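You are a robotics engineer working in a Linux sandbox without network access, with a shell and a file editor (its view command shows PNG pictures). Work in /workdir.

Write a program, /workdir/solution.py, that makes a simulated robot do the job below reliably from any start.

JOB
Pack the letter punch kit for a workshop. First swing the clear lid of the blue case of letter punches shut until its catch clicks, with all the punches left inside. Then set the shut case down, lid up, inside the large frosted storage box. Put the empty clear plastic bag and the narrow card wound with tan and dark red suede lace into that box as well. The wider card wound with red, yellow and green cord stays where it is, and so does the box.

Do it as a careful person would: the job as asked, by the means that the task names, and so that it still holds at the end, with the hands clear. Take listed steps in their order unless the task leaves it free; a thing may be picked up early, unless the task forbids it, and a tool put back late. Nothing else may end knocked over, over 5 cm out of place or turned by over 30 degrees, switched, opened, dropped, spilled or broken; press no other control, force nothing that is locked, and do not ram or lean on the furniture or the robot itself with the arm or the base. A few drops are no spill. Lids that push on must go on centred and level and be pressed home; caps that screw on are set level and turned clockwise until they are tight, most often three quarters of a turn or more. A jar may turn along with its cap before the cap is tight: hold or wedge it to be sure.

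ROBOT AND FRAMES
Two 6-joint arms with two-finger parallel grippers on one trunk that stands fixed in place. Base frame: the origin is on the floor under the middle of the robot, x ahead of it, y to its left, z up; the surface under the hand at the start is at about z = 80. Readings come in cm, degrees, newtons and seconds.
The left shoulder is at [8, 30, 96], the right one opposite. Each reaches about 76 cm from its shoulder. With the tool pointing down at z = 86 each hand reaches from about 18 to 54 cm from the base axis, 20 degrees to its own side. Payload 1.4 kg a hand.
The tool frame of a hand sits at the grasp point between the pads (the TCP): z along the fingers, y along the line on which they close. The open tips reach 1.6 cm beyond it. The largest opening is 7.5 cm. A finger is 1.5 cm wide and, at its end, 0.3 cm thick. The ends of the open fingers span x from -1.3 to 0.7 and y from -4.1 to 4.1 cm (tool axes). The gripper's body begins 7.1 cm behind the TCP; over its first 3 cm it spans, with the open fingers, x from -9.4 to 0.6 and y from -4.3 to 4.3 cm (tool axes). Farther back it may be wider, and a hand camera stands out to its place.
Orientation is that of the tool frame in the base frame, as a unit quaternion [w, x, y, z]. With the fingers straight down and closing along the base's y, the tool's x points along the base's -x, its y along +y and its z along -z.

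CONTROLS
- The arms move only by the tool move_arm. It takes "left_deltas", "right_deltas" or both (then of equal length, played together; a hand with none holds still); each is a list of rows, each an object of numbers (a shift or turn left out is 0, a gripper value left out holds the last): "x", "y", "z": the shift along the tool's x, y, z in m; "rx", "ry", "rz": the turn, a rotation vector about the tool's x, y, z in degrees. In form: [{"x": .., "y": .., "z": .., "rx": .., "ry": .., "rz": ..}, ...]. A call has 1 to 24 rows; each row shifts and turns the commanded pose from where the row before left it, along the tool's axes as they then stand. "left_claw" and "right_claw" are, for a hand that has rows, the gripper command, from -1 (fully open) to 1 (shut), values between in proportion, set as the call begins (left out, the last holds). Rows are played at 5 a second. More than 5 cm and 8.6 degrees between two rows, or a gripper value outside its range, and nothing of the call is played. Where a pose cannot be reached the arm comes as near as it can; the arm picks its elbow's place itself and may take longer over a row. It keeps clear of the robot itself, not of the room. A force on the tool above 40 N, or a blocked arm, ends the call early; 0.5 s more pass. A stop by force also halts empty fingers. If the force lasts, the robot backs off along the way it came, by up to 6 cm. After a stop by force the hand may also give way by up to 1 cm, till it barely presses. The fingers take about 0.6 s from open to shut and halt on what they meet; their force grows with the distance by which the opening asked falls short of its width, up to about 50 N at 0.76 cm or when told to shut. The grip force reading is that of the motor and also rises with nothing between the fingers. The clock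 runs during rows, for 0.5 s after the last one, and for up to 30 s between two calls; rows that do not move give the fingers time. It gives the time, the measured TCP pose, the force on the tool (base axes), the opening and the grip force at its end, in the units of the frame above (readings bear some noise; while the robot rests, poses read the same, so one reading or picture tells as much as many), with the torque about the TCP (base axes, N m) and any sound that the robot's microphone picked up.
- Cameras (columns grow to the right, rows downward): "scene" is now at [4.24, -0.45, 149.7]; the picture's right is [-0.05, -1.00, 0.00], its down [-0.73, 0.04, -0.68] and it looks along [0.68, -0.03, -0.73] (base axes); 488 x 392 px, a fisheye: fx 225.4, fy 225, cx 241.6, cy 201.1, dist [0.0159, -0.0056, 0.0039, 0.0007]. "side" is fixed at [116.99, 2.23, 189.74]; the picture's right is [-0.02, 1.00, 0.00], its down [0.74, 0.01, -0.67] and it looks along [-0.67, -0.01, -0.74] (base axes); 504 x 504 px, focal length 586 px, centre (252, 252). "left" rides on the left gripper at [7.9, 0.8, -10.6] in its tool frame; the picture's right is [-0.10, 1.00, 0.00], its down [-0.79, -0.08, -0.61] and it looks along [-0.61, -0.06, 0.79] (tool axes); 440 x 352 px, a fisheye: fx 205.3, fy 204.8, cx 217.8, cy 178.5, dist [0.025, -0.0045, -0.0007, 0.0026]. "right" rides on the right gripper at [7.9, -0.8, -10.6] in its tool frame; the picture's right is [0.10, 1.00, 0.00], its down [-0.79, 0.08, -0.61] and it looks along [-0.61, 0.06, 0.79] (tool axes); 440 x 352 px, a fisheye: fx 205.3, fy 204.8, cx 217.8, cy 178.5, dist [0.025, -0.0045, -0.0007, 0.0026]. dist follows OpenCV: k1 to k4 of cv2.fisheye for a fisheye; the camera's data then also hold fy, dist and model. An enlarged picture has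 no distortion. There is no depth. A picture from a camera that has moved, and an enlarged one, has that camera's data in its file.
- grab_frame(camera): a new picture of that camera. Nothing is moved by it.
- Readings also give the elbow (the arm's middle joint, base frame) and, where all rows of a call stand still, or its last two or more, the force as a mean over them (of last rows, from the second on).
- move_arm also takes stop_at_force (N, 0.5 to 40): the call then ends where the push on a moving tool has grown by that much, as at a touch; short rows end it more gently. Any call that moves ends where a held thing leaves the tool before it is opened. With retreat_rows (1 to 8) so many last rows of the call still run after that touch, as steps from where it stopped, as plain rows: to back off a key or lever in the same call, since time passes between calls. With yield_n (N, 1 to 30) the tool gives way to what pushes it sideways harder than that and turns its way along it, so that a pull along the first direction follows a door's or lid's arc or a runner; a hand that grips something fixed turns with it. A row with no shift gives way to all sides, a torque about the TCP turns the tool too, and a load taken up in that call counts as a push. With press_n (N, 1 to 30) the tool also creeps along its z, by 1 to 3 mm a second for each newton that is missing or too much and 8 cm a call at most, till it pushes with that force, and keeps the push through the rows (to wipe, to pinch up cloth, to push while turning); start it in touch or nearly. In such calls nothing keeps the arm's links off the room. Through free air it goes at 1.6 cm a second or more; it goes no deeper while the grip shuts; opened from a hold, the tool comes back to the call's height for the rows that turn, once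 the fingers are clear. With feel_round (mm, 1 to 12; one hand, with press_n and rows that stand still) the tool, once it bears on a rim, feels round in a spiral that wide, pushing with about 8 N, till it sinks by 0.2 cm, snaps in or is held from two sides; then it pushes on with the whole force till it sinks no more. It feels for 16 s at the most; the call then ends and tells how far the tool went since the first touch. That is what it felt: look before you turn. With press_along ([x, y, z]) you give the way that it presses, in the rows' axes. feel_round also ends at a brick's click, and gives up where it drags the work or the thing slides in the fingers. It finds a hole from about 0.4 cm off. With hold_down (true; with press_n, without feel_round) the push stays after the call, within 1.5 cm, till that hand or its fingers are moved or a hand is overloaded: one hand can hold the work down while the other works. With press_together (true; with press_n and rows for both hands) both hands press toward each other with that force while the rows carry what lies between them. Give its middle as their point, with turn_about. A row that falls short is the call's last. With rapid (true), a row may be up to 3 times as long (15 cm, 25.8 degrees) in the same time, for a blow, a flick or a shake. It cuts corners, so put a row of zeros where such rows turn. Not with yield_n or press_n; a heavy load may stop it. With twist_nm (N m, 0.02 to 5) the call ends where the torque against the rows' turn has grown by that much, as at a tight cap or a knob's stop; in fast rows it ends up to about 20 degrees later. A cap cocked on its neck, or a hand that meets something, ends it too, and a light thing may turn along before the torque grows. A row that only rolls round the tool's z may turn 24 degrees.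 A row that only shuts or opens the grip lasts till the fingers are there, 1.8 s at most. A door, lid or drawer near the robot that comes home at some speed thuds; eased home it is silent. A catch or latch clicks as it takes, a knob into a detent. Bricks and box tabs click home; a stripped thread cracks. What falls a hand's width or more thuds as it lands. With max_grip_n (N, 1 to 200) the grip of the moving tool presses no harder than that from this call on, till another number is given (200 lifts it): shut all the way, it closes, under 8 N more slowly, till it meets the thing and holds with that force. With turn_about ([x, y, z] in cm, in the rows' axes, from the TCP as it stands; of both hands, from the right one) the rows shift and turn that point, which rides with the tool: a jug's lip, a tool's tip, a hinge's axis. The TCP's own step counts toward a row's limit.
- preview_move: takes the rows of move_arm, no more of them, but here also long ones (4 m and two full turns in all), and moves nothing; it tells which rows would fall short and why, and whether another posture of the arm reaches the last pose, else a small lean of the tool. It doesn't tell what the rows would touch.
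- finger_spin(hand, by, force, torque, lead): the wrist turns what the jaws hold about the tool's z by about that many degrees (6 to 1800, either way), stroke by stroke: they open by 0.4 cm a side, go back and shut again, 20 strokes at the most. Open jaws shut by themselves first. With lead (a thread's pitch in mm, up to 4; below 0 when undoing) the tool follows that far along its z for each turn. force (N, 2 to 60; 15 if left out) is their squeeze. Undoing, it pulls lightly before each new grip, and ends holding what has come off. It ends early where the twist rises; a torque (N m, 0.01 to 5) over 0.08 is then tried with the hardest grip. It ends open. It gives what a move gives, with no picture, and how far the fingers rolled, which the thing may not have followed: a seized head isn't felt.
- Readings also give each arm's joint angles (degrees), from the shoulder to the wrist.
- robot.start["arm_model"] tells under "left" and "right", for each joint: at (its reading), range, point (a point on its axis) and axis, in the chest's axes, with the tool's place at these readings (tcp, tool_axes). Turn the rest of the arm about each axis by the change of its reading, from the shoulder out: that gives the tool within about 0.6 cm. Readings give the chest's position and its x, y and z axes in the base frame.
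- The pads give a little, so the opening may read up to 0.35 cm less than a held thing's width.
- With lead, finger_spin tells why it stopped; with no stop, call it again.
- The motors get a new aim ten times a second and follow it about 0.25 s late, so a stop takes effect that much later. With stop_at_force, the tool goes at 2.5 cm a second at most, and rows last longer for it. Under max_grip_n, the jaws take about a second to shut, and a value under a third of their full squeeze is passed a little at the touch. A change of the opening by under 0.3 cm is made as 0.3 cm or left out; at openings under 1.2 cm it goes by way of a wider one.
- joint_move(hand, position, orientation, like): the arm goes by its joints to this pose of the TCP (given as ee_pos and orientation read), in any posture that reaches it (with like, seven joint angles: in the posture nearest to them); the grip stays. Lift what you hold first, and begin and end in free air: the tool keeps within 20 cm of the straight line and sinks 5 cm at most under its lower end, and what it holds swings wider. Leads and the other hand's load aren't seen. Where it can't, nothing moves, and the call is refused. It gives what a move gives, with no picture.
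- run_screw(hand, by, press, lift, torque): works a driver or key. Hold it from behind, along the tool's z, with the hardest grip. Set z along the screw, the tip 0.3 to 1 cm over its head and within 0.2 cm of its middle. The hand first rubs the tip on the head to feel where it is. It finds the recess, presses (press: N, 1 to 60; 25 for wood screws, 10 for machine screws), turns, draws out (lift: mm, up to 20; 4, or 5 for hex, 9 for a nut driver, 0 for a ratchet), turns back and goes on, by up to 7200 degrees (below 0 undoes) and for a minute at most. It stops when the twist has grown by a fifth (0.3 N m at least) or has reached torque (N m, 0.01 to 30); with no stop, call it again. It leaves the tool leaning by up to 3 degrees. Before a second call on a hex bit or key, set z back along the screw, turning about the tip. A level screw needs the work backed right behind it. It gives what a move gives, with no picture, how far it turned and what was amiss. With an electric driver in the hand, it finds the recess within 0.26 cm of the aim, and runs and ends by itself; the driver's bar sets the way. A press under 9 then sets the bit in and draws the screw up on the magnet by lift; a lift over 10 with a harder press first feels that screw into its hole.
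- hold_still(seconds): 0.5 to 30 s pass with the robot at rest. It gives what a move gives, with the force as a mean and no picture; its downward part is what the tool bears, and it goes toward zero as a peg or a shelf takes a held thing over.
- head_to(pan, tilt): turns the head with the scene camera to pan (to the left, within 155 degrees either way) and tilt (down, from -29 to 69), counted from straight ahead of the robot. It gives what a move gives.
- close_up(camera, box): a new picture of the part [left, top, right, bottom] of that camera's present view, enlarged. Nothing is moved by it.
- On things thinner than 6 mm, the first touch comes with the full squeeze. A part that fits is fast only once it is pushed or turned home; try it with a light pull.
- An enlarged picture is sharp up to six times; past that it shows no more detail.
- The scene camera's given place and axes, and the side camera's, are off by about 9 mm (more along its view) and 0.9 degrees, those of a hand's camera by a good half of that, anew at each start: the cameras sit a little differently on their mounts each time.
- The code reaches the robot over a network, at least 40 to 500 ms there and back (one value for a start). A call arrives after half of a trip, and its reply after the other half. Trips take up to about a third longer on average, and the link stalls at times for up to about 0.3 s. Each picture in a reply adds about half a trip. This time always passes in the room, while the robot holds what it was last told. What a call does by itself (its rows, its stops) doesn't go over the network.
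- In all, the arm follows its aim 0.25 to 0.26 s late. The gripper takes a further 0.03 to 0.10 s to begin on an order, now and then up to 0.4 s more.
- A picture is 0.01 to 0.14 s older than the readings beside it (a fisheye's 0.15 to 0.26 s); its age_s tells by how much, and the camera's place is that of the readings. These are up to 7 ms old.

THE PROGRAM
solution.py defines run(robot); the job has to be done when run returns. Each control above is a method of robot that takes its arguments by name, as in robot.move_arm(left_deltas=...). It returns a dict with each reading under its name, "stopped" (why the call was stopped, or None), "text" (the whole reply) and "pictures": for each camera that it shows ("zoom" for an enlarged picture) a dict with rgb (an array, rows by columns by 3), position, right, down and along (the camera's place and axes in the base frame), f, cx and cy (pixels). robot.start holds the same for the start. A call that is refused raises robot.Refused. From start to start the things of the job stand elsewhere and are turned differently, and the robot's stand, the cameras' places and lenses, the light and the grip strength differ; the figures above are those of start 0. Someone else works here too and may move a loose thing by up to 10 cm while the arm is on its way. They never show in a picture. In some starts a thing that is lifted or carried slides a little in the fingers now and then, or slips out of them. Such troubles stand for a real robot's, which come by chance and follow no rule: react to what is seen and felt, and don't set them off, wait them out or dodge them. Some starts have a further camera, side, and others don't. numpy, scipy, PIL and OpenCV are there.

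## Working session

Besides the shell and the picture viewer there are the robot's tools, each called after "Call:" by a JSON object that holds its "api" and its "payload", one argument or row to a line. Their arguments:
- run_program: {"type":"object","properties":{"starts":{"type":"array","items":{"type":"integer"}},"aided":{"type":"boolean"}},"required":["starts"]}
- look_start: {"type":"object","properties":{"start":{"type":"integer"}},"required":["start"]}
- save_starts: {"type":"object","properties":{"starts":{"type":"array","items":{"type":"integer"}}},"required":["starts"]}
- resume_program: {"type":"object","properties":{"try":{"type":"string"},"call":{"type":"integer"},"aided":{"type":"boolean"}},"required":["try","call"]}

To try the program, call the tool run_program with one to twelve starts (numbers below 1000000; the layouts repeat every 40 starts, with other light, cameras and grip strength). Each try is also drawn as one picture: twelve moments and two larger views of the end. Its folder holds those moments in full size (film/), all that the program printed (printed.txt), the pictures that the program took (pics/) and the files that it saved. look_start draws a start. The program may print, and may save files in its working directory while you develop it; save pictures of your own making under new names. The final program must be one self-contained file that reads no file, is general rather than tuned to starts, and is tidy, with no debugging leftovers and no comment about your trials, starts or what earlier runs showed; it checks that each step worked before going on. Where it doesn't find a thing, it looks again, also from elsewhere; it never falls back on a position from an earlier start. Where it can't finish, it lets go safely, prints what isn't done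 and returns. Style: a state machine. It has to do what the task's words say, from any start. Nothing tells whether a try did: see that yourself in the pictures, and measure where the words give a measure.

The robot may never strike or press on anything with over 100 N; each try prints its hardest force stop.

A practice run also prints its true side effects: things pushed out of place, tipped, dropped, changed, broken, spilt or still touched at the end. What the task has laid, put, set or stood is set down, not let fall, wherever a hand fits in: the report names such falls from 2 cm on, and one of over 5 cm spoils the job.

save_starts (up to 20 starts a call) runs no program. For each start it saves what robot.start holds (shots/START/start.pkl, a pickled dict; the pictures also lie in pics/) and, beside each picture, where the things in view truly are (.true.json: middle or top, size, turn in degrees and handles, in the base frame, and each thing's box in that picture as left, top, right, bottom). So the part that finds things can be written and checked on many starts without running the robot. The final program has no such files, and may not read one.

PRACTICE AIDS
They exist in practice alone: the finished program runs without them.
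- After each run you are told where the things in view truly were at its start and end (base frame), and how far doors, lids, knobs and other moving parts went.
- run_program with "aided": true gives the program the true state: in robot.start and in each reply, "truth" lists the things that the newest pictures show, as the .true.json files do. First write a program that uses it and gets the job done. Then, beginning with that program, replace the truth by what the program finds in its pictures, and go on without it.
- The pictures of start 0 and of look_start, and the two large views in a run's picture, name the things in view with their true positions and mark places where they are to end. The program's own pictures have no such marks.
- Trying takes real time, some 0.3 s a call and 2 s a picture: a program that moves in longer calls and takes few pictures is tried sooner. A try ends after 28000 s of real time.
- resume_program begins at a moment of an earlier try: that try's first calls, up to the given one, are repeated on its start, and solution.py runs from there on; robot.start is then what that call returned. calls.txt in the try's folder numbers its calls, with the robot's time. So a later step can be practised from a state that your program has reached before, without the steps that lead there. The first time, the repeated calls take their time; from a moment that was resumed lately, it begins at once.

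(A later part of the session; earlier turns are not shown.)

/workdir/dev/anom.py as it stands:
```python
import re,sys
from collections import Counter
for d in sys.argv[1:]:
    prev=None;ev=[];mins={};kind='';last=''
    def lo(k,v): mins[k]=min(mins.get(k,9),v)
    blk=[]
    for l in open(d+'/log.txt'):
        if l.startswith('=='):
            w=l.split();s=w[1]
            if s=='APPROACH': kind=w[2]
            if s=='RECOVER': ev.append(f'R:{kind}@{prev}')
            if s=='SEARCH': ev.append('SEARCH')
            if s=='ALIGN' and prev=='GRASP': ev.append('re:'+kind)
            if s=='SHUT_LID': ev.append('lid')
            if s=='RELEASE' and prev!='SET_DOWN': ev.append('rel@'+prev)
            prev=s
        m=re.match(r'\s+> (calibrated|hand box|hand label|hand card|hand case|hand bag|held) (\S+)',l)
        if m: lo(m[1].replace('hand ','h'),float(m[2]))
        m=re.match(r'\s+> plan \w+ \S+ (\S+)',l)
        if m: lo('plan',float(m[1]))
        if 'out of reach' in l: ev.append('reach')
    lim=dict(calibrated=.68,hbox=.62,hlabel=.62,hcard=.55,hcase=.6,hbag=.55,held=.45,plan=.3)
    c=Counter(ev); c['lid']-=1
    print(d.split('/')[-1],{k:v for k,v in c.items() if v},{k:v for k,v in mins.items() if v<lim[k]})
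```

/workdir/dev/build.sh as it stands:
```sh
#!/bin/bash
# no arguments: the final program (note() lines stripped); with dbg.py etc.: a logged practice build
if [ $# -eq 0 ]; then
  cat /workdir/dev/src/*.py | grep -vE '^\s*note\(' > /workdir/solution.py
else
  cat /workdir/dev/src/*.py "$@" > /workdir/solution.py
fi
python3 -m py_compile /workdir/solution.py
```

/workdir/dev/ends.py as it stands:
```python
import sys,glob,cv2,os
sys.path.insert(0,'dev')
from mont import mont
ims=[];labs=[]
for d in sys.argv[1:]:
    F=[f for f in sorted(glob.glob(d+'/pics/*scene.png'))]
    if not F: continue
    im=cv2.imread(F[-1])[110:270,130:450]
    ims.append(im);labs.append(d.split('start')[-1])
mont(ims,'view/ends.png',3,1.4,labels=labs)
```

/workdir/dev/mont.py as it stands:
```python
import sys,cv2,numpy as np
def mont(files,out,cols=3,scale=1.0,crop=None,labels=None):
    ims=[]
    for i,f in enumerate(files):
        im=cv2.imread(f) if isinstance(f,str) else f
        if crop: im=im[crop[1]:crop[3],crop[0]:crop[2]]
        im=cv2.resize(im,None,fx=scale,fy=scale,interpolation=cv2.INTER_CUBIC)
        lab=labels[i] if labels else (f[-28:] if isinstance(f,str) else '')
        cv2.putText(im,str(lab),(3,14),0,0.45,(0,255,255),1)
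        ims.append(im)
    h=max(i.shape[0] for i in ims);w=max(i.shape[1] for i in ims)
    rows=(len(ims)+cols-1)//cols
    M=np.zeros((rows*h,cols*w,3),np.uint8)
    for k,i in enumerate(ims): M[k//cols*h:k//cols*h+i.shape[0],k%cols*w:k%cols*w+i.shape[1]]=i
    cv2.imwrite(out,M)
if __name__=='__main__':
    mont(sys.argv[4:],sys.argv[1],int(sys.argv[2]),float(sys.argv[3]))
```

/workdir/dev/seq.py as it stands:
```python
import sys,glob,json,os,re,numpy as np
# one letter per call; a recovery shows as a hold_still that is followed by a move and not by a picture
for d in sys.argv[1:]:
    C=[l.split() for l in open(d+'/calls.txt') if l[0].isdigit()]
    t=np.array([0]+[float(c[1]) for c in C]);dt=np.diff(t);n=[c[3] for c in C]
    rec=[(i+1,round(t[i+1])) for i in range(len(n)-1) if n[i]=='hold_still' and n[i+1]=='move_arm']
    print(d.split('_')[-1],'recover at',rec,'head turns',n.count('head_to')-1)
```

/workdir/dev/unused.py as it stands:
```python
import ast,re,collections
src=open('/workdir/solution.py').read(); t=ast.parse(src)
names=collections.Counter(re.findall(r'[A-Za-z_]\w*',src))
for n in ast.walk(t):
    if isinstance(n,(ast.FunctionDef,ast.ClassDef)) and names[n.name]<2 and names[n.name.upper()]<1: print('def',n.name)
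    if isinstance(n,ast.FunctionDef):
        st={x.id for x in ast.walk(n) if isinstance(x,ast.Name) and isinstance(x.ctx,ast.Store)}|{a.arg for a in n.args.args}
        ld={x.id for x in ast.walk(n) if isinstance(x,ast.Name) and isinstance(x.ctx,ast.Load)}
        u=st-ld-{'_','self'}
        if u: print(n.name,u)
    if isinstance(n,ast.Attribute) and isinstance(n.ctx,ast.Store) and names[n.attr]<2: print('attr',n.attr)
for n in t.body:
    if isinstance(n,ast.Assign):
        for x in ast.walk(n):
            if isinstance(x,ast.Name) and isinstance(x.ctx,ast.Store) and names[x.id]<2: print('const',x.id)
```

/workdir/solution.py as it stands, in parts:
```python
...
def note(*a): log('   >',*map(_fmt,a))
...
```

Call:
{"api": "run_program", "payload": {
  "starts": [279,132,181],
  "aided": true
}}

```text
start 279: the program ran to its end; ended at 626 s after 337 calls; force stops 0; side effects: none; picture: runs/047_start279/film.png
truly, at the start (base frame, cm): punch case lid middle [49.1, 5.0, 85.7], turned to 105.0 degrees (shut 0.0, open 105.0); letter punch case middle [42.3, 5.0, 81.4], turned -90.0 degrees; frosted storage box top [39.8, -25.3, 80.3], turned -88.0 degrees; clear cord bag middle [42.5, 24.0, 81.2]; frosted storage box middle [39.8, -25.3, 85.2], turned -88.0 degrees; suede lace card middle [37.9, 48.1, 81.2], turned -123.0 degrees; letter punch middle [40.5, 12.5, 82.6], turned -90.0 degrees; letter punch middle [42.5, 12.5, 82.6], turned -90.0 degrees; letter punch middle [44.5, 12.5, 82.6], turned -90.0 degrees; letter punch middle [40.5, 11.0, 82.6], turned -90.0 degrees; letter punch middle [42.5, 11.0, 82.6], turned -90.0 degrees; letter punch middle [44.5, 11.0, 82.6], turned -90.0 degrees; letter punch middle [40.5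, 9.5, 82.6], turned -90.0 degrees; letter punch middle [42.5, 9.5, 82.6], turned -90.0 degrees; letter punch middle [44.5, 9.5, 82.6], turned -90.0 degrees; letter punch middle [40.5, 8.0, 82.6], turned -90.0 degrees
truly, at the end (base frame, cm): punch case lid middle [40.7, -19.6, 85.1], turned to -0.0 degrees (shut 0.0, open 105.0); letter punch case middle [40.9, -19.6, 81.8], turned 92.0 degrees; frosted storage box top [39.8, -25.3, 80.3], turned -88.0 degrees; clear cord bag middle [40.3, -32.0, 81.2]; frosted storage box middle [39.8, -25.3, 85.2], turned -88.0 degrees; suede lace card middle [40.2, -35.6, 81.7], turned -176.0 degrees
truly, parts that move: punch case lid turns from 0 (shut) to 105 (open) degrees: 105 at the start, -0 to 105 on the way, -0 at the end; coil winder crank turns from 0 (shut) to 360 (open) degrees: 0 at the start, 0 to 0 on the way, 0 at the end; copper wire reel turns from 0 (shut) to 360 (open) degrees: 0 at the start, 0 to 0 on the way, 0 at the end; spray bottle trigger turns from 0 (shut) to 20 (open) degrees: -0 at the start, -0 to -0 on the way, -0 at the end
The bag was set down in the box and shows nowhere else, but cannot be made out there.
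The kit is packed.

start 132: the program ran to its end; ended at 518 s after 277 calls; force stops 0; side effects: none; picture: runs/047_start132/film.png
truly, at the start (base frame, cm): punch case lid middle [49.1, 0.0, 85.7], turned to 105.0 degrees (shut 0.0, open 105.0); letter punch case middle [42.3, 0.0, 81.4], turned -90.0 degrees; frosted storage box top [39.7, -29.2, 80.3], turned 88.0 degrees; clear cord bag middle [42.5, 19.0, 81.2]; frosted storage box middle [39.7, -29.2, 85.2], turned 88.0 degrees; suede lace card middle [47.8, 36.0, 81.2], turned -115.0 degrees; letter punch middle [40.5, 7.5, 82.6], turned -90.0 degrees; letter punch middle [42.5, 7.5, 82.6], turned -90.0 degrees; letter punch middle [40.5, -7.5, 82.6], turned -90.0 degrees; letter punch middle [42.5, -7.5, 82.6], turned -90.0 degrees; letter punch middle [44.5, 7.5, 82.6], turned -90.0 degrees; letter punch middle [44.5, -7.5, 82.6], turned -90.0 degrees; letter punch middle [40.5, 6.0, 82.6], turned -90.0 degrees; letter punch middle [42.5, 6.0, 82.6], turned -90.0 degrees; letter punch middle [40.5, -6.0, 82.6], turned -90.0 degrees; letter punch middle [42.5, -6.0, 82.6], turned -90.0 degrees
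truly, at the end (base frame, cm): punch case lid middle [38.6, -22.9, 85.1], turned to -0.0 degrees (shut 0.0, open 105.0); letter punch case middle [38.5, -22.9, 81.8], turned -93.0 degrees; frosted storage box top [39.7, -29.2, 80.3], turned 88.0 degrees; clear cord bag middle [40.1, -38.2, 80.8]; frosted storage box middle [39.7, -29.2, 85.2], turned 88.0 degrees; suede lace card middle [40.8, -37.0, 81.8], turned 175.0 degrees; letter punch middle [36.3, -30.4, 83.0], turned -93.0 degrees; letter punch middle [36.4, -28.9, 83.0], turned -93.0 degrees; letter punch middle [38.3, -30.5, 83.0], turned -93.0 degrees; letter punch middle [36.5, -27.4, 83.0], turned -93.0 degrees; letter punch middle [38.4, -28.9, 83.0], turned -93.0 degrees
truly, parts that move: punch case lid turns from 0 (shut) to 105 (open) degrees: 105 at the start, -0 to 105 on the way, -0 at the end; coil winder crank turns from 0 (shut) to 360 (open) degrees: 0 at the start, 0 to 0 on the way, 0 at the end; copper wire reel turns from 0 (shut) to 360 (open) degrees: 0 at the start, 0 to 0 on the way, 0 at the end; ultrasonic cleaner start key slides from 0 (shut) to 2 (open) mm: -0 at the start, -0 to -0 on the way, -0 at the end; spray bottle trigger turns from 0 (shut) to 20 (open) degrees: -0 at the start, -0 to -0 on the way, -0 at the end
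The kit is packed.

start 181: the program ran to its end; ended at 567 s after 257 calls; force stops 0; side effects: none; picture: runs/047_start181/film.png
truly, at the start (base frame, cm): punch case lid middle [54.1, 5.0, 85.7], turned to 105.0 degrees (shut 0.0, open 105.0); letter punch case middle [47.3, 5.0, 81.4], turned -90.0 degrees; frosted storage box top [49.3, -28.9, 80.3], turned -101.0 degrees; clear cord bag middle [47.5, 24.0, 81.2]; frosted storage box middle [49.3, -28.9, 85.2], turned -101.0 degrees; suede lace card middle [42.5, 35.2, 81.2], turned -88.0 degrees; letter punch middle [45.5, 12.5, 82.6], turned -90.0 degrees; letter punch middle [47.5, 12.5, 82.6], turned -90.0 degrees; letter punch middle [45.5, 11.0, 82.6], turned -90.0 degrees; letter punch middle [49.5, 12.5, 82.6], turned -90.0 degrees; letter punch middle [47.5, 11.0, 82.6], turned -90.0 degrees; letter punch middle [45.5, 9.5, 82.6], turned -90.0 degrees; letter punch middle [49.5, 11.0, 82.6], turned -90.0 degrees; letter punch middle [47.5, 9.5, 82.6], turned -90.0 degrees; letter punch middle [49.5, 9.5, 82.6], turned -90.0 degrees; letter punch middle [45.5, 8.0, 82.6], turned -90.0 degrees
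truly, at the end (base frame, cm): punch case lid middle [51.4, -23.0, 85.1], turned to -0.0 degrees (shut 0.0, open 105.0); letter punch case middle [51.2, -23.0, 81.8], turned -104.0 degrees; frosted storage box top [49.3, -28.9, 80.3], turned -101.0 degrees; clear cord bag middle [43.2, -36.5, 81.4]; frosted storage box middle [49.3, -28.9, 85.2], turned -101.0 degrees; suede lace card middle [47.0, -38.7, 81.8], turned 166.0 degrees
truly, parts that move: punch case lid turns from 0 (shut) to 105 (open) degrees: 105 at the start, -0 to 105 on the way, -0 at the end; coil winder crank turns from 0 (shut) to 360 (open) degrees: 0 at the start, 0 to 0 on the way, 0 at the end
The kit is packed.
```

```bash
cd /workdir; python3 dev/anom.py runs/047_*; for s in 279 132 181; do echo == $s; grep -E "^\s+> (box|hand box|plan|film|bag|calibrated)" runs/047_start$s/log.txt | cut -c1-80 | awk '{printf "%s | ", $0} END{print ""}' | sed 's/  */ /g' | cut -c1-2500; done
```

```text
047_start132 {'R:card@LIFT': 1} {}
047_start181 {} {'held': 0.42, 'hbag': 0.5}
047_start279 {'SEARCH': 1} {'hcase': 0.59}
== 279
 > calibrated 0.70 <0.72 -0.46 -0.32 y-0.1 t[-0.1 0.9]> | > calibrated 0.81 <-0.33 -0.02 1.03 y-0.1 t[0.5 0.2]> | > box 0.53 <39.40 -21.30 82.29 y2.2> | > box 0.88 <40.61 -26.26 80.33 y1.9> | > bag 0.70 <43.39 21.75 80.00 y0.0> | > box 0.89 <40.61 -26.27 80.31 y2.0> | > bag 0.74 <43.74 21.48 80.00 y0.0> | > plan case 0.45 0.87 | > box 0.89 <40.51 -26.13 80.49 y2.1> | > bag 0.85 <43.15 22.24 80.00 y0.0> | > plan case 1.56 1.56 | > hand box 0.73 <40.84 -25.69 79.40 y2.7> | > box moved 0.83 0.83 <40.73 -26.31 80.21 y2.3> | > box 0.80 <40.63 -26.31 80.17 y1.2> | > bag 0.84 <43.07 20.22 80.00 y0.0> | > plan bag 0.09 1.01 | > box 0.80 <40.61 -26.35 80.09 y1.6> | > bag 0.73 <45.04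 1.17 80.00 y0.0> | > film 0.00 <37.06 -29.08 80.30 y0.0> | > plan bag 1.83 1.83 | > hand box 0.68 <40.20 -25.21 80.02 y1.8> | > box moved 0.81 0.81 <40.58 -26.19 80.39 y1.4> | > box 0.78 <40.59 -26.32 80.15 y1.6> | > bag 0.54 <64.87 47.24 80.00 y0.0> | > film 0.01 <41.37 -26.33 80.30 y0.0> | > bag 0.54 <43.70 13.75 80.00 y0.0> | > bag 0.58 <40.65 41.33 80.00 y0.0> | > bag 0.47 <45.32 9.10 80.00 y0.0> | > bag 0.53 <64.73 46.87 80.00 y0.0> | > film 0.02 <41.95 -14.27 80.30 y0.0> | > bag 0.42 <34.59 -2.00 80.00 y0.0> | > bag 0.47 <35.85 4.69 80.00 y0.0> | > bag 0.42 <42.64 -5.77 80.00 y0.0> | > bag 0.34 <53.72 -52.35 80.00 y0.0> | > plan card -0.33 0.94 | > box 0.78 <40.61 -26.33 80.11 y1.6> | > bag 0.53 <64.71 46.90 80.00 y0.0> | > film 0.02 <41.26 -14.27 80.30 y0.0> | > plan card 1.48 1.48 | > hand box 0.63 <40.29 -25.37 80.01 y2.3> | > box moved 0.76 0.76 <40.58 -26.18 80.38 y1.6> | > box 0.76 <40.62 -26.31 80.23 y1.2> | > bag 0.53 <64.74 47.10 80.00 y0.0> | > film 0.02 <42.02 -22.75 80.30 y0.0> | 
== 132
 > calibrated 0.69 <0.58 -0.28 0.38 y-0.1 t[0.1 0.5]> | > calibrated 0.86 <-0.50 -0.08 -0.11 y-0.2 t[0.3 0.4]> | > box 0.43 <22.80 -23.42 76.20 y-0.4> | > box 0.83 <37.62 -29.46 79.57 y-3.0> | > bag 0.78 <40.92 17.60 80.00 y0.0> | > box 0.83 <37.57 -29.46 79.62 y-3.0> | > bag 0.77 <40.67 17.50 80.00 y0.0> | > plan case 0.98 0.98 | > hand box 0.80 <39.45 -28.82 80.00 y4.4> | > box moved 0.70 0.70 <37.86 -29.55 79.03 y-3.1> | > box 0.76 <37.91 -29.54 79.02 y-3.0> | > bag 0.85 <40.28 17.37 80.00 y0.0> | > plan bag 0.57 1.07 | > box 0.75 <37.94 -29.55 79.00 y-3.0> | > bag 0.79 <40.81 -0.33 80.00 y0.0> | > film 0.01 <36.37 -33.61 80.30 y0.0> | > plan bag 1.81 1.81 | > hand box 0.75 <40.79 -28.32 80.62 y3.5> | > box moved 0.77 0.77 <37.93 -29.56 79.01 y-3.1> | > box 0.75 <37.63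 -29.47 79.64 y-3.1> | > bag 0.58 <62.12 42.69 80.00 y0.0> | > film 0.13 <41.77 -38.86 80.30 y0.0> | > plan card -0.33 1.01 | > box 0.75 <37.73 -29.60 79.46 y-3.1> | > bag 0.58 <62.07 42.62 80.00 y0.0> | > film 0.13 <41.77 -38.84 80.30 y0.0> | > plan card 1.48 1.48 | > hand box 0.72 <40.38 -28.36 80.02 y4.4> | > box 0.75 <37.72 -29.59 79.46 y-3.1> | > bag 0.59 <62.14 42.72 80.00 y0.0> | > film 0.14 <41.12 -38.40 80.30 y0.0> | > plan card 1.30 1.30 | > hand box 0.71 <40.33 -28.24 79.95 y4.4> | > box moved 0.72 0.72 <37.77 -29.63 79.27 y-3.4> | > box 0.76 <37.71 -29.61 79.37 y-3.3> | > bag 0.58 <62.08 42.66 80.00 y0.0> | > film 0.04 <41.35 -39.74 80.30 y0.0> | 
== 181
 > calibrated 0.94 <-0.07 0.21 -0.04 y-0.1 t[-0.2 0.2]> | > calibrated 0.92 <-0.58 0.09 -0.12 y0.1 t[-0.2 0.1]> | > box 0.79 <48.41 -27.92 80.72 y-12.2> | > bag 0.75 <48.17 24.02 80.00 y0.0> | > box 0.80 <48.23 -27.73 80.95 y-12.2> | > bag 0.68 <48.03 24.14 80.00 y0.0> | > plan case 0.77 0.77 | > hand box 0.85 <49.52 -29.66 80.07 y-13.6> | > box moved 0.68 0.68 <48.66 -27.82 80.35 y-12.1> | > box 0.58 <48.35 -27.86 80.79 y-12.1> | > bag 0.83 <48.05 24.34 80.00 y0.0> | > plan bag -0.33 0.96 | > box 0.58 <48.33 -27.85 80.81 y-12.1> | > bag 0.80 <45.51 3.81 80.00 y0.0> | > film 0.01 <46.29 -24.99 80.30 y0.0> | > plan bag 1.88 1.88 | > hand box 0.71 <49.30 -29.48 80.20 y-13.6> | > box moved 0.58 0.58 <48.58 -27.79 80.49 y-11.9> | > box 0.57 <48.57 -28.17 80.37 y-12.1> | > box 0.57 <48.53 -28.16 80.42 y-11.9> | > bag 0.40 <27.99 45.01 80.00 y0.0> | > film 0.06 <45.55 -32.97 80.30 y0.0> | > plan card -0.33 0.92 | > box 0.57 <48.51 -28.12 80.48 y-11.8> | > bag 0.41 <28.16 45.41 80.00 y0.0> | > film 0.05 <45.35 -33.22 80.30 y0.0> | > plan card 1.48 1.48 | > hand box 0.72 <49.39 -29.55 80.39 y-13.9> | > box moved 0.54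 0.54 <48.69 -27.83 80.30 y-12.1> | > box 0.54 <48.46 -28.14 80.49 y-11.9> | > box 0.54 <48.55 -28.19 80.39 y-12.0> | > box 0.32 <57.39 -21.66 78.88 y80.9> | > box 0.36 <50.36 -28.12 80.76 y-8.1> | > bag 0.41 <28.32 47.86 80.00 y0.0> | > film 0.10 <43.51 -35.25 80.30 y0.0> | 
```

```bash
cd /workdir/dev; ./build.sh; awk 'length>120' ../solution.py; python3 unused.py; grep -c "note(\|truth" ../solution.py; diff final_v5.py ../solution.py; cp ../solution.py final_v6.py; md5sum ../solution.py
```

```text
def __call__
def __matmul__
bag {'_camera'}
0
675a676,683
> def unlike(colours, model):
>     """How colours differ from a model in brightness and hue, allowing for channels that strong light has clipped."""
>     gain = (colours[..., 2:] + 20) / (model[2] + 20)
>     lit = np.minimum(gain * (model + 20) - 20, 255)
>     hues = tones(np.where(model > 250, np.minimum(colours, lit), colours)) - tones(lit)
>     return np.abs(np.concatenate([np.log(gain), hues[..., 1:]], -1))
> 
> 
680,682c688,690
<     image = top_view(picture, points)
<     wood = np.nanmedian(image[(np.abs(points[..., :2] - (42, 10)) < (9, 30)).all(-1)], axis=0)
<     bare, shaded = ((np.abs(image - wood) < leeway).all(-1) for leeway in ((0.25, 0.11, 0.12), (0.5, 0.2, 0.2)))
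---
>     colours = picture.blurred(0.6).sample(points)
>     wood = np.nanmedian(colours[(np.abs(points[..., :2] - (42, 10)) < (9, 30)).all(-1)], axis=0)
>     bare, shaded = ((unlike(colours, wood) < leeway).all(-1) for leeway in ((0.25, 0.11, 0.12), (0.5, 0.2, 0.2)))
7f4d7802c7418f47105acc7703ce24ed  ../solution.py
```

Call:
{"api": "run_program", "payload": {
  "starts": [289,290,291,292,293,294,295,296,297,298,299,300]
}}

```text
start 289: the simulator could not run this start; take another

start 290: the program ran to its end; ended at 536 s after 253 calls; force stops 0; side effects: none; picture: runs/048_start290/film.png
truly, at the start (base frame, cm): punch case lid middle [54.1, 0.0, 85.7], turned to 105.0 degrees (shut 0.0, open 105.0); letter punch case middle [47.3, 0.0, 81.4], turned -90.0 degrees; frosted storage box top [45.6, -38.7, 80.3], turned -79.0 degrees; clear cord bag middle [47.5, 19.0, 81.2]; frosted storage box middle [45.6, -38.7, 85.2], turned -79.0 degrees; suede lace card middle [39.1, 42.3, 81.2], turned 70.0 degrees; letter punch middle [45.5, -7.5, 82.6], turned -90.0 degrees; letter punch middle [45.5, 7.5, 82.6], turned -90.0 degrees; letter punch middle [47.5, -7.5, 82.6], turned -90.0 degrees; letter punch middle [47.5, 7.5, 82.6], turned -90.0 degrees; letter punch middle [49.5, -7.5, 82.6], turned -90.0 degrees; letter punch middle [49.5, 7.5, 82.6], turned -90.0 degrees; letter punch middle [45.5, -6.0, 82.6], turned -90.0 degrees; letter punch middle [45.5, 6.0, 82.6], turned -90.0 degrees; letter punch middle [47.5, -6.0, 82.6], turned -90.0 degrees; letter punch middle [47.5, 6.0, 82.6], turned -90.0 degrees
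truly, at the end (base frame, cm): punch case lid middle [47.7, -45.1, 85.1], turned to -0.0 degrees (shut 0.0, open 105.0); letter punch case middle [47.9, -45.1, 81.8], turned 104.0 degrees; frosted storage box top [45.6, -38.7, 80.3], turned -79.0 degrees; clear cord bag middle [43.8, -28.8, 80.9]; frosted storage box middle [45.6, -38.7, 85.2], turned -79.0 degrees; suede lace card middle [44.3, -30.4, 81.8], turned 8.0 degrees
truly, parts that move: punch case lid turns from 0 (shut) to 105 (open) degrees: 105 at the start, -0 to 105 on the way, -0 at the end; spray bottle trigger turns from 0 (shut) to 20 (open) degrees: -0 at the start, -0 to -0 on the way, -0 at the end
The kit is packed.

start 291: the program ran to its end; ended at 513 s after 241 calls; force stops 0; side effects: none; picture: runs/048_start291/film.png
truly, at the start (base frame, cm): punch case lid middle [54.1, -10.0, 85.7], turned to 105.0 degrees (shut 0.0, open 105.0); letter punch case middle [47.3, -10.0, 81.4], turned -90.0 degrees; frosted storage box top [45.4, -38.2, 80.3], turned -109.0 degrees; clear cord bag middle [47.5, 9.0, 81.2]; frosted storage box middle [45.4, -38.2, 85.2], turned -109.0 degrees; suede lace card middle [54.6, 29.3, 81.2], turned 149.0 degrees; letter punch middle [45.5, -17.5, 82.6], turned -90.0 degrees; letter punch middle [45.5, -16.0, 82.6], turned -90.0 degrees; letter punch middle [47.5, -17.5, 82.6], turned -90.0 degrees; letter punch middle [45.5, -14.5, 82.6], turned -90.0 degrees; letter punch middle [47.5, -16.0, 82.6], turned -90.0 degrees; letter punch middle [45.5, -13.0, 82.6], turned -90.0 degrees; letter punch middle [49.5, -17.5, 82.6], turned -90.0 degrees; letter punch middle [47.5, -14.5, 82.6], turned -90.0 degrees; letter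 punch middle [49.5, -16.0, 82.6], turned -90.0 degrees; letter punch middle [45.5, -11.5, 82.6], turned -90.0 degrees
truly, at the end (base frame, cm): punch case lid middle [47.9, -31.5, 85.1], turned to -0.0 degrees (shut 0.0, open 105.0); letter punch case middle [47.8, -31.5, 81.8], turned -109.0 degrees; frosted storage box top [45.4, -38.2, 80.3], turned -109.0 degrees; clear cord bag middle [43.9, -46.3, 80.9]; frosted storage box middle [45.4, -38.2, 85.2], turned -109.0 degrees; suede lace card middle [43.1, -45.4, 82.2], turned 156.0 degrees; letter punch middle [43.6, -38.1, 83.0], turned -109.0 degrees
truly, parts that move: punch case lid turns from 0 (shut) to 105 (open) degrees: 105 at the start, -0 to 105 on the way, -0 at the end; coil winder crank turns from 0 (shut) to 360 (open) degrees: 0 at the start, 0 to 0 on the way, 0 at the end; copper wire reel turns from 0 (shut) to 360 (open) degrees: 0 at the start, 0 to 0 on the way, 0 at the end; spray bottle trigger turns from 0 (shut) to 20 (open) degrees: -0 at the start, -0 to -0 on the way, -0 at the end; ultrasonic cleaner lid turns from 0 (shut) to 98 (open) degrees: -0 at the start, -0 to -0 on the way, -0 at the end
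The kit is packed.

start 292: the program ran to its end; ended at 415 s after 219 calls; force stops 0; side effects: none; picture: runs/048_start292/film.png
truly, at the start (base frame, cm): punch case lid middle [49.1, 0.0, 85.7], turned to 105.0 degrees (shut 0.0, open 105.0); letter punch case middle [42.3, 0.0, 81.4], turned -90.0 degrees; frosted storage box top [39.7, -29.2, 80.3], turned 88.0 degrees; clear cord bag middle [42.5, 19.0, 81.2]; frosted storage box middle [39.7, -29.2, 85.2], turned 88.0 degrees; suede lace card middle [47.8, 36.0, 81.2], turned -115.0 degrees; letter punch middle [40.5, -7.5, 82.6], turned -90.0 degrees; letter punch middle [42.5, -7.5, 82.6], turned -90.0 degrees; letter punch middle [40.5, 7.5, 82.6], turned -90.0 degrees; letter punch middle [44.5, -7.5, 82.6], turned -90.0 degrees; letter punch middle [42.5, 7.5, 82.6], turned -90.0 degrees; letter punch middle [44.5, 7.5, 82.6], turned -90.0 degrees; letter punch middle [40.5, -6.0, 82.6], turned -90.0 degrees; letter punch middle [42.5, -6.0, 82.6], turned -90.0 degrees; letter punch middle [40.5, 6.0, 82.6], turned -90.0 degrees; letter punch middle [44.5, -6.0, 82.6], turned -90.0 degrees
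truly, at the end (base frame, cm): punch case lid middle [40.2, -23.1, 85.1], turned to -0.0 degrees (shut 0.0, open 105.0); letter punch case middle [40.4, -23.0, 81.8], turned 87.0 degrees; frosted storage box top [39.7, -29.2, 80.3], turned 88.0 degrees; clear cord bag middle [40.1, -38.4, 80.9]; frosted storage box middle [39.7, -29.2, 85.2], turned 88.0 degrees; suede lace card middle [38.5, -38.1, 81.8], turned 172.0 degrees; letter punch middle [37.9, -30.4, 83.0], turned 87.0 degrees; letter punch middle [37.9, -28.9, 83.0], turned 87.0 degrees
truly, parts that move: punch case lid turns from 0 (shut) to 105 (open) degrees: 105 at the start, -0 to 105 on the way, -0 at the end; spray bottle trigger turns from 0 (shut) to 20 (open) degrees: -0 at the start, -0 to -0 on the way, -0 at the end; ultrasonic cleaner start key slides from 0 (shut) to 2 (open) mm: -0 at the start, -0 to -0 on the way, -0 at the end; coil winder crank turns from 0 (shut) to 360 (open) degrees: 0 at the start, 0 to 0 on the way, 0 at the end; copper wire reel turns from 0 (shut) to 360 (open) degrees: 0 at the start, 0 to 0 on the way, 0 at the end
The kit is packed.

start 293: the program ran to its end; ended at 630 s after 301 calls; force stops 0; side effects: none; picture: runs/048_start293/film.png
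truly, at the start (base frame, cm): punch case lid middle [44.1, 10.0, 85.7], turned to 105.0 degrees (shut 0.0, open 105.0); letter punch case middle [37.3, 10.0, 81.4], turned -90.0 degrees; frosted storage box top [37.5, -20.0, 80.3], turned -90.0 degrees; clear cord bag middle [37.5, 29.0, 81.2]; frosted storage box middle [37.5, -20.0, 85.2], turned -90.0 degrees; suede lace card middle [28.5, 49.0, 81.2], turned 155.0 degrees; letter punch middle [39.5, 17.5, 82.6], turned -90.0 degrees; letter punch middle [37.5, 17.5, 82.6], turned -90.0 degrees; letter punch middle [35.5, 17.5, 82.6], turned -90.0 degrees; letter punch middle [39.5, 16.0, 82.6], turned -90.0 degrees; letter punch middle [37.5, 16.0, 82.6], turned -90.0 degrees; letter punch middle [35.5, 16.0, 82.6], turned -90.0 degrees; letter punch middle [39.5, 14.5, 82.6], turned -90.0 degrees; letter punch middle [37.5, 14.5, 82.6], turned -90.0 degrees; letter punch middle [35.5, 14.5, 82.6], turned -90.0 degrees; letter punch middle [39.5, 13.0, 82.6], turned -90.0 degrees
truly, at the end (base frame, cm): punch case lid middle [38.6, -13.6, 85.1], turned to -0.0 degrees (shut 0.0, open 105.0); letter punch case middle [38.8, -13.5, 81.8], turned 89.0 degrees; frosted storage box top [37.5, -20.0, 80.3], turned -90.0 degrees; clear cord bag middle [37.4, -28.5, 80.8]; frosted storage box middle [37.5, -20.0, 85.2], turned -90.0 degrees; suede lace card middle [37.0, -29.1, 81.8], turned 177.0 degrees
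truly, parts that move: punch case lid turns from 0 (shut) to 105 (open) degrees: 105 at the start, -0 to 105 on the way, -0 at the end; coil winder crank turns from 0 (shut) to 360 (open) degrees: 0 at the start, 0 to 0 on the way, 0 at the end; copper wire reel turns from 0 (shut) to 360 (open) degrees: 0 at the start, 0 to 0 on the way, 0 at the end
The kit is packed.

start 294: the program ran to its end; ended at 694 s after 364 calls; force stops 0; side effects: none; picture: runs/048_start294/film.png
truly, at the start (base frame, cm): punch case lid middle [49.1, 10.0, 85.7], turned to 105.0 degrees (shut 0.0, open 105.0); letter punch case middle [42.3, 10.0, 81.4], turned -90.0 degrees; frosted storage box top [39.9, -19.5, 80.3], turned 119.0 degrees; clear cord bag middle [42.5, 29.0, 81.2]; frosted storage box middle [39.9, -19.5, 85.2], turned 119.0 degrees; suede lace card middle [35.1, 55.6, 81.2], turned 104.0 degrees; letter punch middle [40.5, 17.5, 82.6], turned -90.0 degrees; letter punch middle [42.5, 17.5, 82.6], turned -90.0 degrees; letter punch middle [44.5, 17.5, 82.6], turned -90.0 degrees; letter punch middle [40.5, 16.0, 82.6], turned -90.0 degrees; letter punch middle [42.5, 16.0, 82.6], turned -90.0 degrees; letter punch middle [44.5, 16.0, 82.6], turned -90.0 degrees; letter punch middle [40.5, 14.5, 82.6], turned -90.0 degrees; letter punch middle [42.5, 14.5, 82.6], turned -90.0 degrees; letter punch middle [44.5, 14.5, 82.6], turned -90.0 degrees; letter punch middle [40.5, 13.0, 82.6], turned -90.0 degrees
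truly, at the end (base frame, cm): punch case lid middle [36.7, -14.2, 85.1], turned to -0.0 degrees (shut 0.0, open 105.0); letter punch case middle [36.9, -14.1, 81.8], turned 119.0 degrees; clear cord bag middle [45.0, -26.3, 80.9]; frosted storage box middle [39.9, -19.5, 85.2], turned 119.0 degrees; suede lace card middle [43.9, -27.4, 81.9], turned -152.0 degrees
truly, parts that move: punch case lid turns from 0 (shut) to 105 (open) degrees: 105 at the start, -0 to 105 on the way, -0 at the end; coil winder crank turns from 0 (shut) to 360 (open) degrees: 0 at the start, 0 to 0 on the way, 0 at the end; copper wire reel turns from 0 (shut) to 360 (open) degrees: 0 at the start, 0 to 0 on the way, 0 at the end; spray bottle trigger turns from 0 (shut) to 20 (open) degrees: -0 at the start, -0 to -0 on the way, -0 at the end
The kit is packed.

start 295: the program ran to its end; ended at 438 s after 220 calls; force stops 0; side effects: none; picture: runs/048_start295/film.png
truly, at the start (base frame, cm): punch case lid middle [44.1, 0.0, 85.7], turned to 105.0 degrees (shut 0.0, open 105.0); letter punch case middle [37.3, 0.0, 81.4], turned -90.0 degrees; frosted storage box top [37.5, -30.0, 80.3], turned -90.0 degrees; clear cord bag middle [37.5, 19.0, 81.2]; frosted storage box middle [37.5, -30.0, 85.2], turned -90.0 degrees; suede lace card middle [37.6, 36.9, 81.2], turned -47.0 degrees; letter punch middle [39.5, 7.5, 82.6], turned -90.0 degrees; letter punch middle [37.5, 7.5, 82.6], turned -90.0 degrees; letter punch middle [39.5, -7.5, 82.6], turned -90.0 degrees; letter punch middle [37.5, -7.5, 82.6], turned -90.0 degrees; letter punch middle [35.5, 7.5, 82.6], turned -90.0 degrees; letter punch middle [35.5, -7.5, 82.6], turned -90.0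 degrees; copper ring middle [57.2, 44.5, 80.7], turned -90.0 degrees; letter punch middle [39.5, 6.0, 82.6], turned -90.0 degrees; letter punch middle [37.5, 6.0, 82.6], turned -90.0 degrees; letter punch middle [39.5, -6.0, 82.6], turned -90.0 degrees
truly, at the end (base frame, cm): punch case lid middle [38.1, -23.1, 85.1], turned to -0.0 degrees (shut 0.0, open 105.0); letter punch case middle [38.3, -23.1, 81.8], turned 89.0 degrees; frosted storage box top [37.5, -30.0, 80.3], turned -90.0 degrees; clear cord bag middle [37.6, -38.5, 80.8]; frosted storage box middle [37.5, -30.0, 85.2], turned -90.0 degrees; suede lace card middle [37.7, -38.9, 81.8], turned -179.0 degrees; letter punch middle [36.0, -30.6, 83.0], turned 89.0 degrees; letter punch middle [36.0, -29.1, 83.0], turned 89.0 degrees
truly, parts that move: punch case lid turns from 0 (shut) to 105 (open) degrees: 105 at the start, -0 to 105 on the way, -0 at the end; spray bottle trigger turns from 0 (shut) to 20 (open) degrees: -0 at the start, -0 to -0 on the way, -0 at the end; coil winder crank turns from 0 (shut) to 360 (open) degrees: 0 at the start, 0 to 0 on the way, 0 at the end; copper wire reel turns from 0 (shut) to 360 (open) degrees: 0 at the start, 0 to 0 on the way, 0 at the end
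The kit is packed.

start 296: the simulator could not run this start; take another

start 297: the program ran to its end; ended at 573 s after 308 calls; force stops 0; side effects: none; picture: runs/048_start297/film.png
truly, at the start (base frame, cm): punch case lid middle [54.1, 0.0, 85.7], turned to 105.0 degrees (shut 0.0, open 105.0); letter punch case middle [47.3, 0.0, 81.4], turned -90.0 degrees; frosted storage box top [44.9, -30.1, 80.3], turned -90.0 degrees; clear cord bag middle [47.5, 19.0, 81.2]; frosted storage box middle [44.9, -30.1, 85.2], turned -90.0 degrees; suede lace card middle [39.2, 44.2, 81.2], turned 96.0 degrees; letter punch middle [45.5, -7.5, 82.6], turned -90.0 degrees; letter punch middle [45.5, 7.5, 82.6], turned -90.0 degrees; letter punch middle [47.5, -7.5, 82.6], turned -90.0 degrees; letter punch middle [47.5, 7.5, 82.6], turned -90.0 degrees; letter punch middle [49.5, -7.5, 82.6], turned -90.0 degrees; letter punch middle [49.5, 7.5, 82.6], turned -90.0 degrees; letter punch middle [45.5, -6.0, 82.6], turned -90.0 degrees; letter punch middle [45.5, 6.0, 82.6], turned -90.0 degrees; letter punch middle [47.5, -6.0, 82.6], turned -90.0 degrees; letter punch middle [47.5, 6.0, 82.6], turned -90.0 degrees
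truly, at the end (base frame, cm): punch case lid middle [45.1, -24.0, 85.1], turned to -0.0 degrees (shut 0.0, open 105.0); letter punch case middle [45.3, -24.0, 81.8], turned 90.0 degrees; frosted storage box top [44.9, -30.1, 80.3], turned -90.0 degrees; clear cord bag middle [47.5, -39.1, 80.8]; frosted storage box middle [44.9, -30.1, 85.2], turned -90.0 degrees; suede lace card middle [45.5, -39.3, 81.7], turned 179.0 degrees
truly, parts that move: punch case lid turns from 0 (shut) to 105 (open) degrees: 105 at the start, -0 to 105 on the way, -0 at the end; coil winder crank turns from 0 (shut) to 360 (open) degrees: 0 at the start, 0 to 0 on the way, 0 at the end; copper wire reel turns from 0 (shut) to 360 (open) degrees: 0 at the start, 0 to 0 on the way, 0 at the end; spray bottle trigger turns from 0 (shut) to 20 (open) degrees: -0 at the start, -0 to -0 on the way, -0 at the end
The kit is packed.

start 298: the program ran to its end; ended at 450 s after 215 calls; force stops 0; side effects: none; picture: runs/048_start298/film.png
truly, at the start (base frame, cm): punch case lid middle [44.1, 0.0, 85.7], turned to 105.0 degrees (shut 0.0, open 105.0); letter punch case middle [37.3, 0.0, 81.4], turned -90.0 degrees; frosted storage box top [39.9, -30.1, 80.3], turned -90.0 degrees; clear cord bag middle [37.5, 19.0, 81.2]; frosted storage box middle [39.9, -30.1, 85.2], turned -90.0 degrees; suede lace card middle [46.3, 36.8, 81.2], turned 76.0 degrees; letter punch middle [39.5, 7.5, 82.6], turned -90.0 degrees; letter punch middle [39.5, -7.5, 82.6], turned -90.0 degrees; letter punch middle [37.5, 7.5, 82.6], turned -90.0 degrees; letter punch middle [37.5, -7.5, 82.6], turned -90.0 degrees; letter punch middle [35.5, 7.5, 82.6], turned -90.0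 degrees; letter punch middle [35.5, -7.5, 82.6], turned -90.0 degrees; copper ring middle [57.2, 44.5, 80.7], turned -90.0 degrees; letter punch middle [39.5, 6.0, 82.6], turned -90.0 degrees; letter punch middle [39.5, -6.0, 82.6], turned -90.0 degrees; letter punch middle [37.5, 6.0, 82.6], turned -90.0 degrees
truly, at the end (base frame, cm): punch case lid middle [40.2, -23.7, 85.1], turned to -0.0 degrees (shut 0.0, open 105.0); letter punch case middle [40.4, -23.7, 81.8], turned 89.0 degrees; frosted storage box top [39.9, -30.1, 80.3], turned -90.0 degrees; clear cord bag middle [40.3, -39.0, 80.8]; frosted storage box middle [39.9, -30.1, 85.2], turned -90.0 degrees; suede lace card middle [40.2, -39.1, 82.0], turned 175.0 degrees; letter punch middle [38.1, -31.2, 83.0], turned 89.0 degrees
truly, parts that move: punch case lid turns from 0 (shut) to 105 (open) degrees: 105 at the start, -0 to 105 on the way, -0 at the end; spray bottle trigger turns from 0 (shut) to 20 (open) degrees: -0 at the start, -0 to -0 on the way, -0 at the end; ultrasonic cleaner lid turns from 0 (shut) to 98 (open) degrees: -0 at the start, -0 to -0 on the way, -0 at the end
The kit is packed.

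start 299: the program ran to its end; ended at 542 s after 274 calls; force stops 0; side effects: none; picture: runs/048_start299/film.png
truly, at the start (base frame, cm): punch case lid middle [49.1, 5.0, 85.7], turned to 105.0 degrees (shut 0.0, open 105.0); letter punch case middle [42.3, 5.0, 81.4], turned -90.0 degrees; frosted storage box top [39.5, -32.8, 80.3], turned -106.0 degrees; clear cord bag middle [42.5, 24.0, 81.2]; frosted storage box middle [39.5, -32.8, 85.2], turned -106.0 degrees; suede lace card middle [40.9, 52.4, 81.2], turned -171.0 degrees; letter punch middle [40.5, 12.5, 82.6], turned -90.0 degrees; letter punch middle [42.5, 12.5, 82.6], turned -90.0 degrees; letter punch middle [44.5, 12.5, 82.6], turned -90.0 degrees; letter punch middle [40.5, 11.0, 82.6], turned -90.0 degrees; letter punch middle [42.5, 11.0, 82.6], turned -90.0 degrees; letter punch middle [44.5, 11.0, 82.6], turned -90.0 degrees; letter punch middle [40.5, 9.5, 82.6], turned -90.0 degrees; letter punch middle [42.5, 9.5, 82.6], turned -90.0 degrees; letter punch middle [44.5, 9.5, 82.6], turned -90.0 degrees; letter punch middle [40.5, 8.0, 82.6], turned -90.0 degrees
truly, at the end (base frame, cm): punch case lid middle [41.6, -26.8, 85.1], turned to -0.0 degrees (shut 0.0, open 105.0); letter punch case middle [41.4, -26.8, 81.8], turned -106.0 degrees; frosted storage box top [39.5, -32.8, 80.3], turned -106.0 degrees; clear cord bag middle [40.2, -41.8, 80.9]; frosted storage box middle [39.5, -32.8, 85.2], turned -106.0 degrees; suede lace card middle [37.4, -41.8, 81.8], turned -16.0 degrees; letter punch middle [37.6, -33.5, 83.0], turned -106.0 degrees; letter punch middle [38.0, -32.1, 83.0], turned -106.0 degrees; letter punch middle [39.5, -34.1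, 83.0], turned -106.0 degrees; letter punch middle [38.4, -30.6, 83.0], turned -106.0 degrees; letter punch middle [39.9, -32.6, 83.0], turned -106.0 degrees; letter punch middle [41.4, -34.6, 83.0], turned -106.0 degrees; letter punch middle [40.3, -31.2, 83.0], turned -106.0 degrees; letter punch middle [41.8, -33.2, 83.0], turned -106.0 degrees
truly, parts that move: punch case lid turns from 0 (shut) to 105 (open) degrees: 105 at the start, -0 to 105 on the way, -0 at the end; coil winder crank turns from 0 (shut) to 360 (open) degrees: 0 at the start, 0 to 0 on the way, 0 at the end; copper wire reel turns from 0 (shut) to 360 (open) degrees: 0 at the start, 0 to 0 on the way, 0 at the end; spray bottle trigger turns from 0 (shut) to 20 (open) degrees: -0 at the start, -0 to -0 on the way, -0 at the end; ultrasonic cleaner start key slides from 0 (shut) to 2 (open) mm: -0 at the start, -0 to -0 on the way, -0 at the end
The kit is packed.

start 300: the program ran to its end; ended at 503 s after 220 calls; force stops 0; side effects: none; picture: runs/048_start300/film.png
truly, at the start (base frame, cm): punch case lid middle [54.1, -10.0, 85.7], turned to 105.0 degrees (shut 0.0, open 105.0); letter punch case middle [47.3, -10.0, 81.4], turned -90.0 degrees; frosted storage box top [45.4, -47.5, 80.3], turned 74.0 degrees; clear cord bag middle [47.5, 9.0, 81.2]; frosted storage box middle [45.4, -47.5, 85.2], turned 74.0 degrees; suede lace card middle [40.9, 33.6, 81.2], turned -180.0 degrees; letter punch middle [45.5, -17.5, 82.6], turned -90.0 degrees; letter punch middle [45.5, -16.0, 82.6], turned -90.0 degrees; letter punch middle [47.5, -17.5, 82.6], turned -90.0 degrees; letter punch middle [45.5, -14.5, 82.6], turned -90.0 degrees; letter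 punch middle [47.5, -16.0, 82.6], turned -90.0 degrees; letter punch middle [45.5, -13.0, 82.6], turned -90.0 degrees; letter punch middle [49.5, -17.5, 82.6], turned -90.0 degrees; letter punch middle [47.5, -14.5, 82.6], turned -90.0 degrees; letter punch middle [49.5, -16.0, 82.6], turned -90.0 degrees; letter punch middle [45.5, -11.5, 82.6], turned -90.0 degrees
truly, at the end (base frame, cm): punch case lid middle [44.0, -53.6, 85.1], turned to -0.0 degrees (shut 0.0, open 105.0); letter punch case middle [44.2, -53.7, 81.8], turned 74.0 degrees; frosted storage box top [45.4, -47.5, 80.3], turned 74.0 degrees; clear cord bag middle [47.8, -38.6, 80.9]; frosted storage box middle [45.4, -47.5, 85.2], turned 74.0 degrees; suede lace card middle [47.9, -39.2, 81.8], turned -22.0 degrees; letter punch middle [40.0, -60.3, 83.0], turned 74.0 degrees; letter punch middle [40.4, -58.8, 83.0], turned 74.0 degrees; letter punch middle [40.8, -57.4, 83.0], turned 74.0 degrees; letter punch middle [41.2, -56.0, 83.0], turned 74.0 degrees; letter punch middle [41.6, -54.5, 83.0], turned 74.0 degrees; letter punch middle [42.0, -53.0, 83.0], turned 74.0 degrees; letter punch middle [42.4, -51.6, 83.0], turned 74.0 degrees; letter punch middle [42.9, -50.2, 83.0], turned 74.0 degrees; letter punch middle [43.3, -48.7, 83.0], turned 74.0 degrees; letter punch middle [43.7, -47.3, 83.0], turned 74.0 degrees
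truly, parts that move: punch case lid turns from 0 (shut) to 105 (open) degrees: 105 at the start, -0 to 105 on the way, -0 at the end; coil winder crank turns from 0 (shut) to 360 (open) degrees: 0 at the start, 0 to 0 on the way, 0 at the end; copper wire reel turns from 0 (shut) to 360 (open) degrees: 0 at the start, 0 to 0 on the way, 0 at the end; spray bottle trigger turns from 0 (shut) to 20 (open) degrees: -0 at the start, -0 to -0 on the way, -0 at the end; ultrasonic cleaner start key slides from 0 (shut) to 2 (open) mm: -0 at the start, -0 to -0 on the way, -0 at the end
The kit is packed.
```

```bash
cd /workdir; md5sum solution.py dev/final_v6.py; python3 dev/seq.py runs/048_* 2>&1; python3 dev/ends.py runs/048_*
```

```text
7f4d7802c7418f47105acc7703ce24ed  solution.py
7f4d7802c7418f47105acc7703ce24ed  dev/final_v6.py
start290 recover at [] head turns 0
start291 recover at [] head turns 0
start292 recover at [] head turns 0
start293 recover at [] head turns 0
start294 recover at [(92, 161)] head turns 0
start295 recover at [] head turns 0
start297 recover at [] head turns 0
start298 recover at [] head turns 0
start299 recover at [] head turns 0
start300 recover at [] head turns 0
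```

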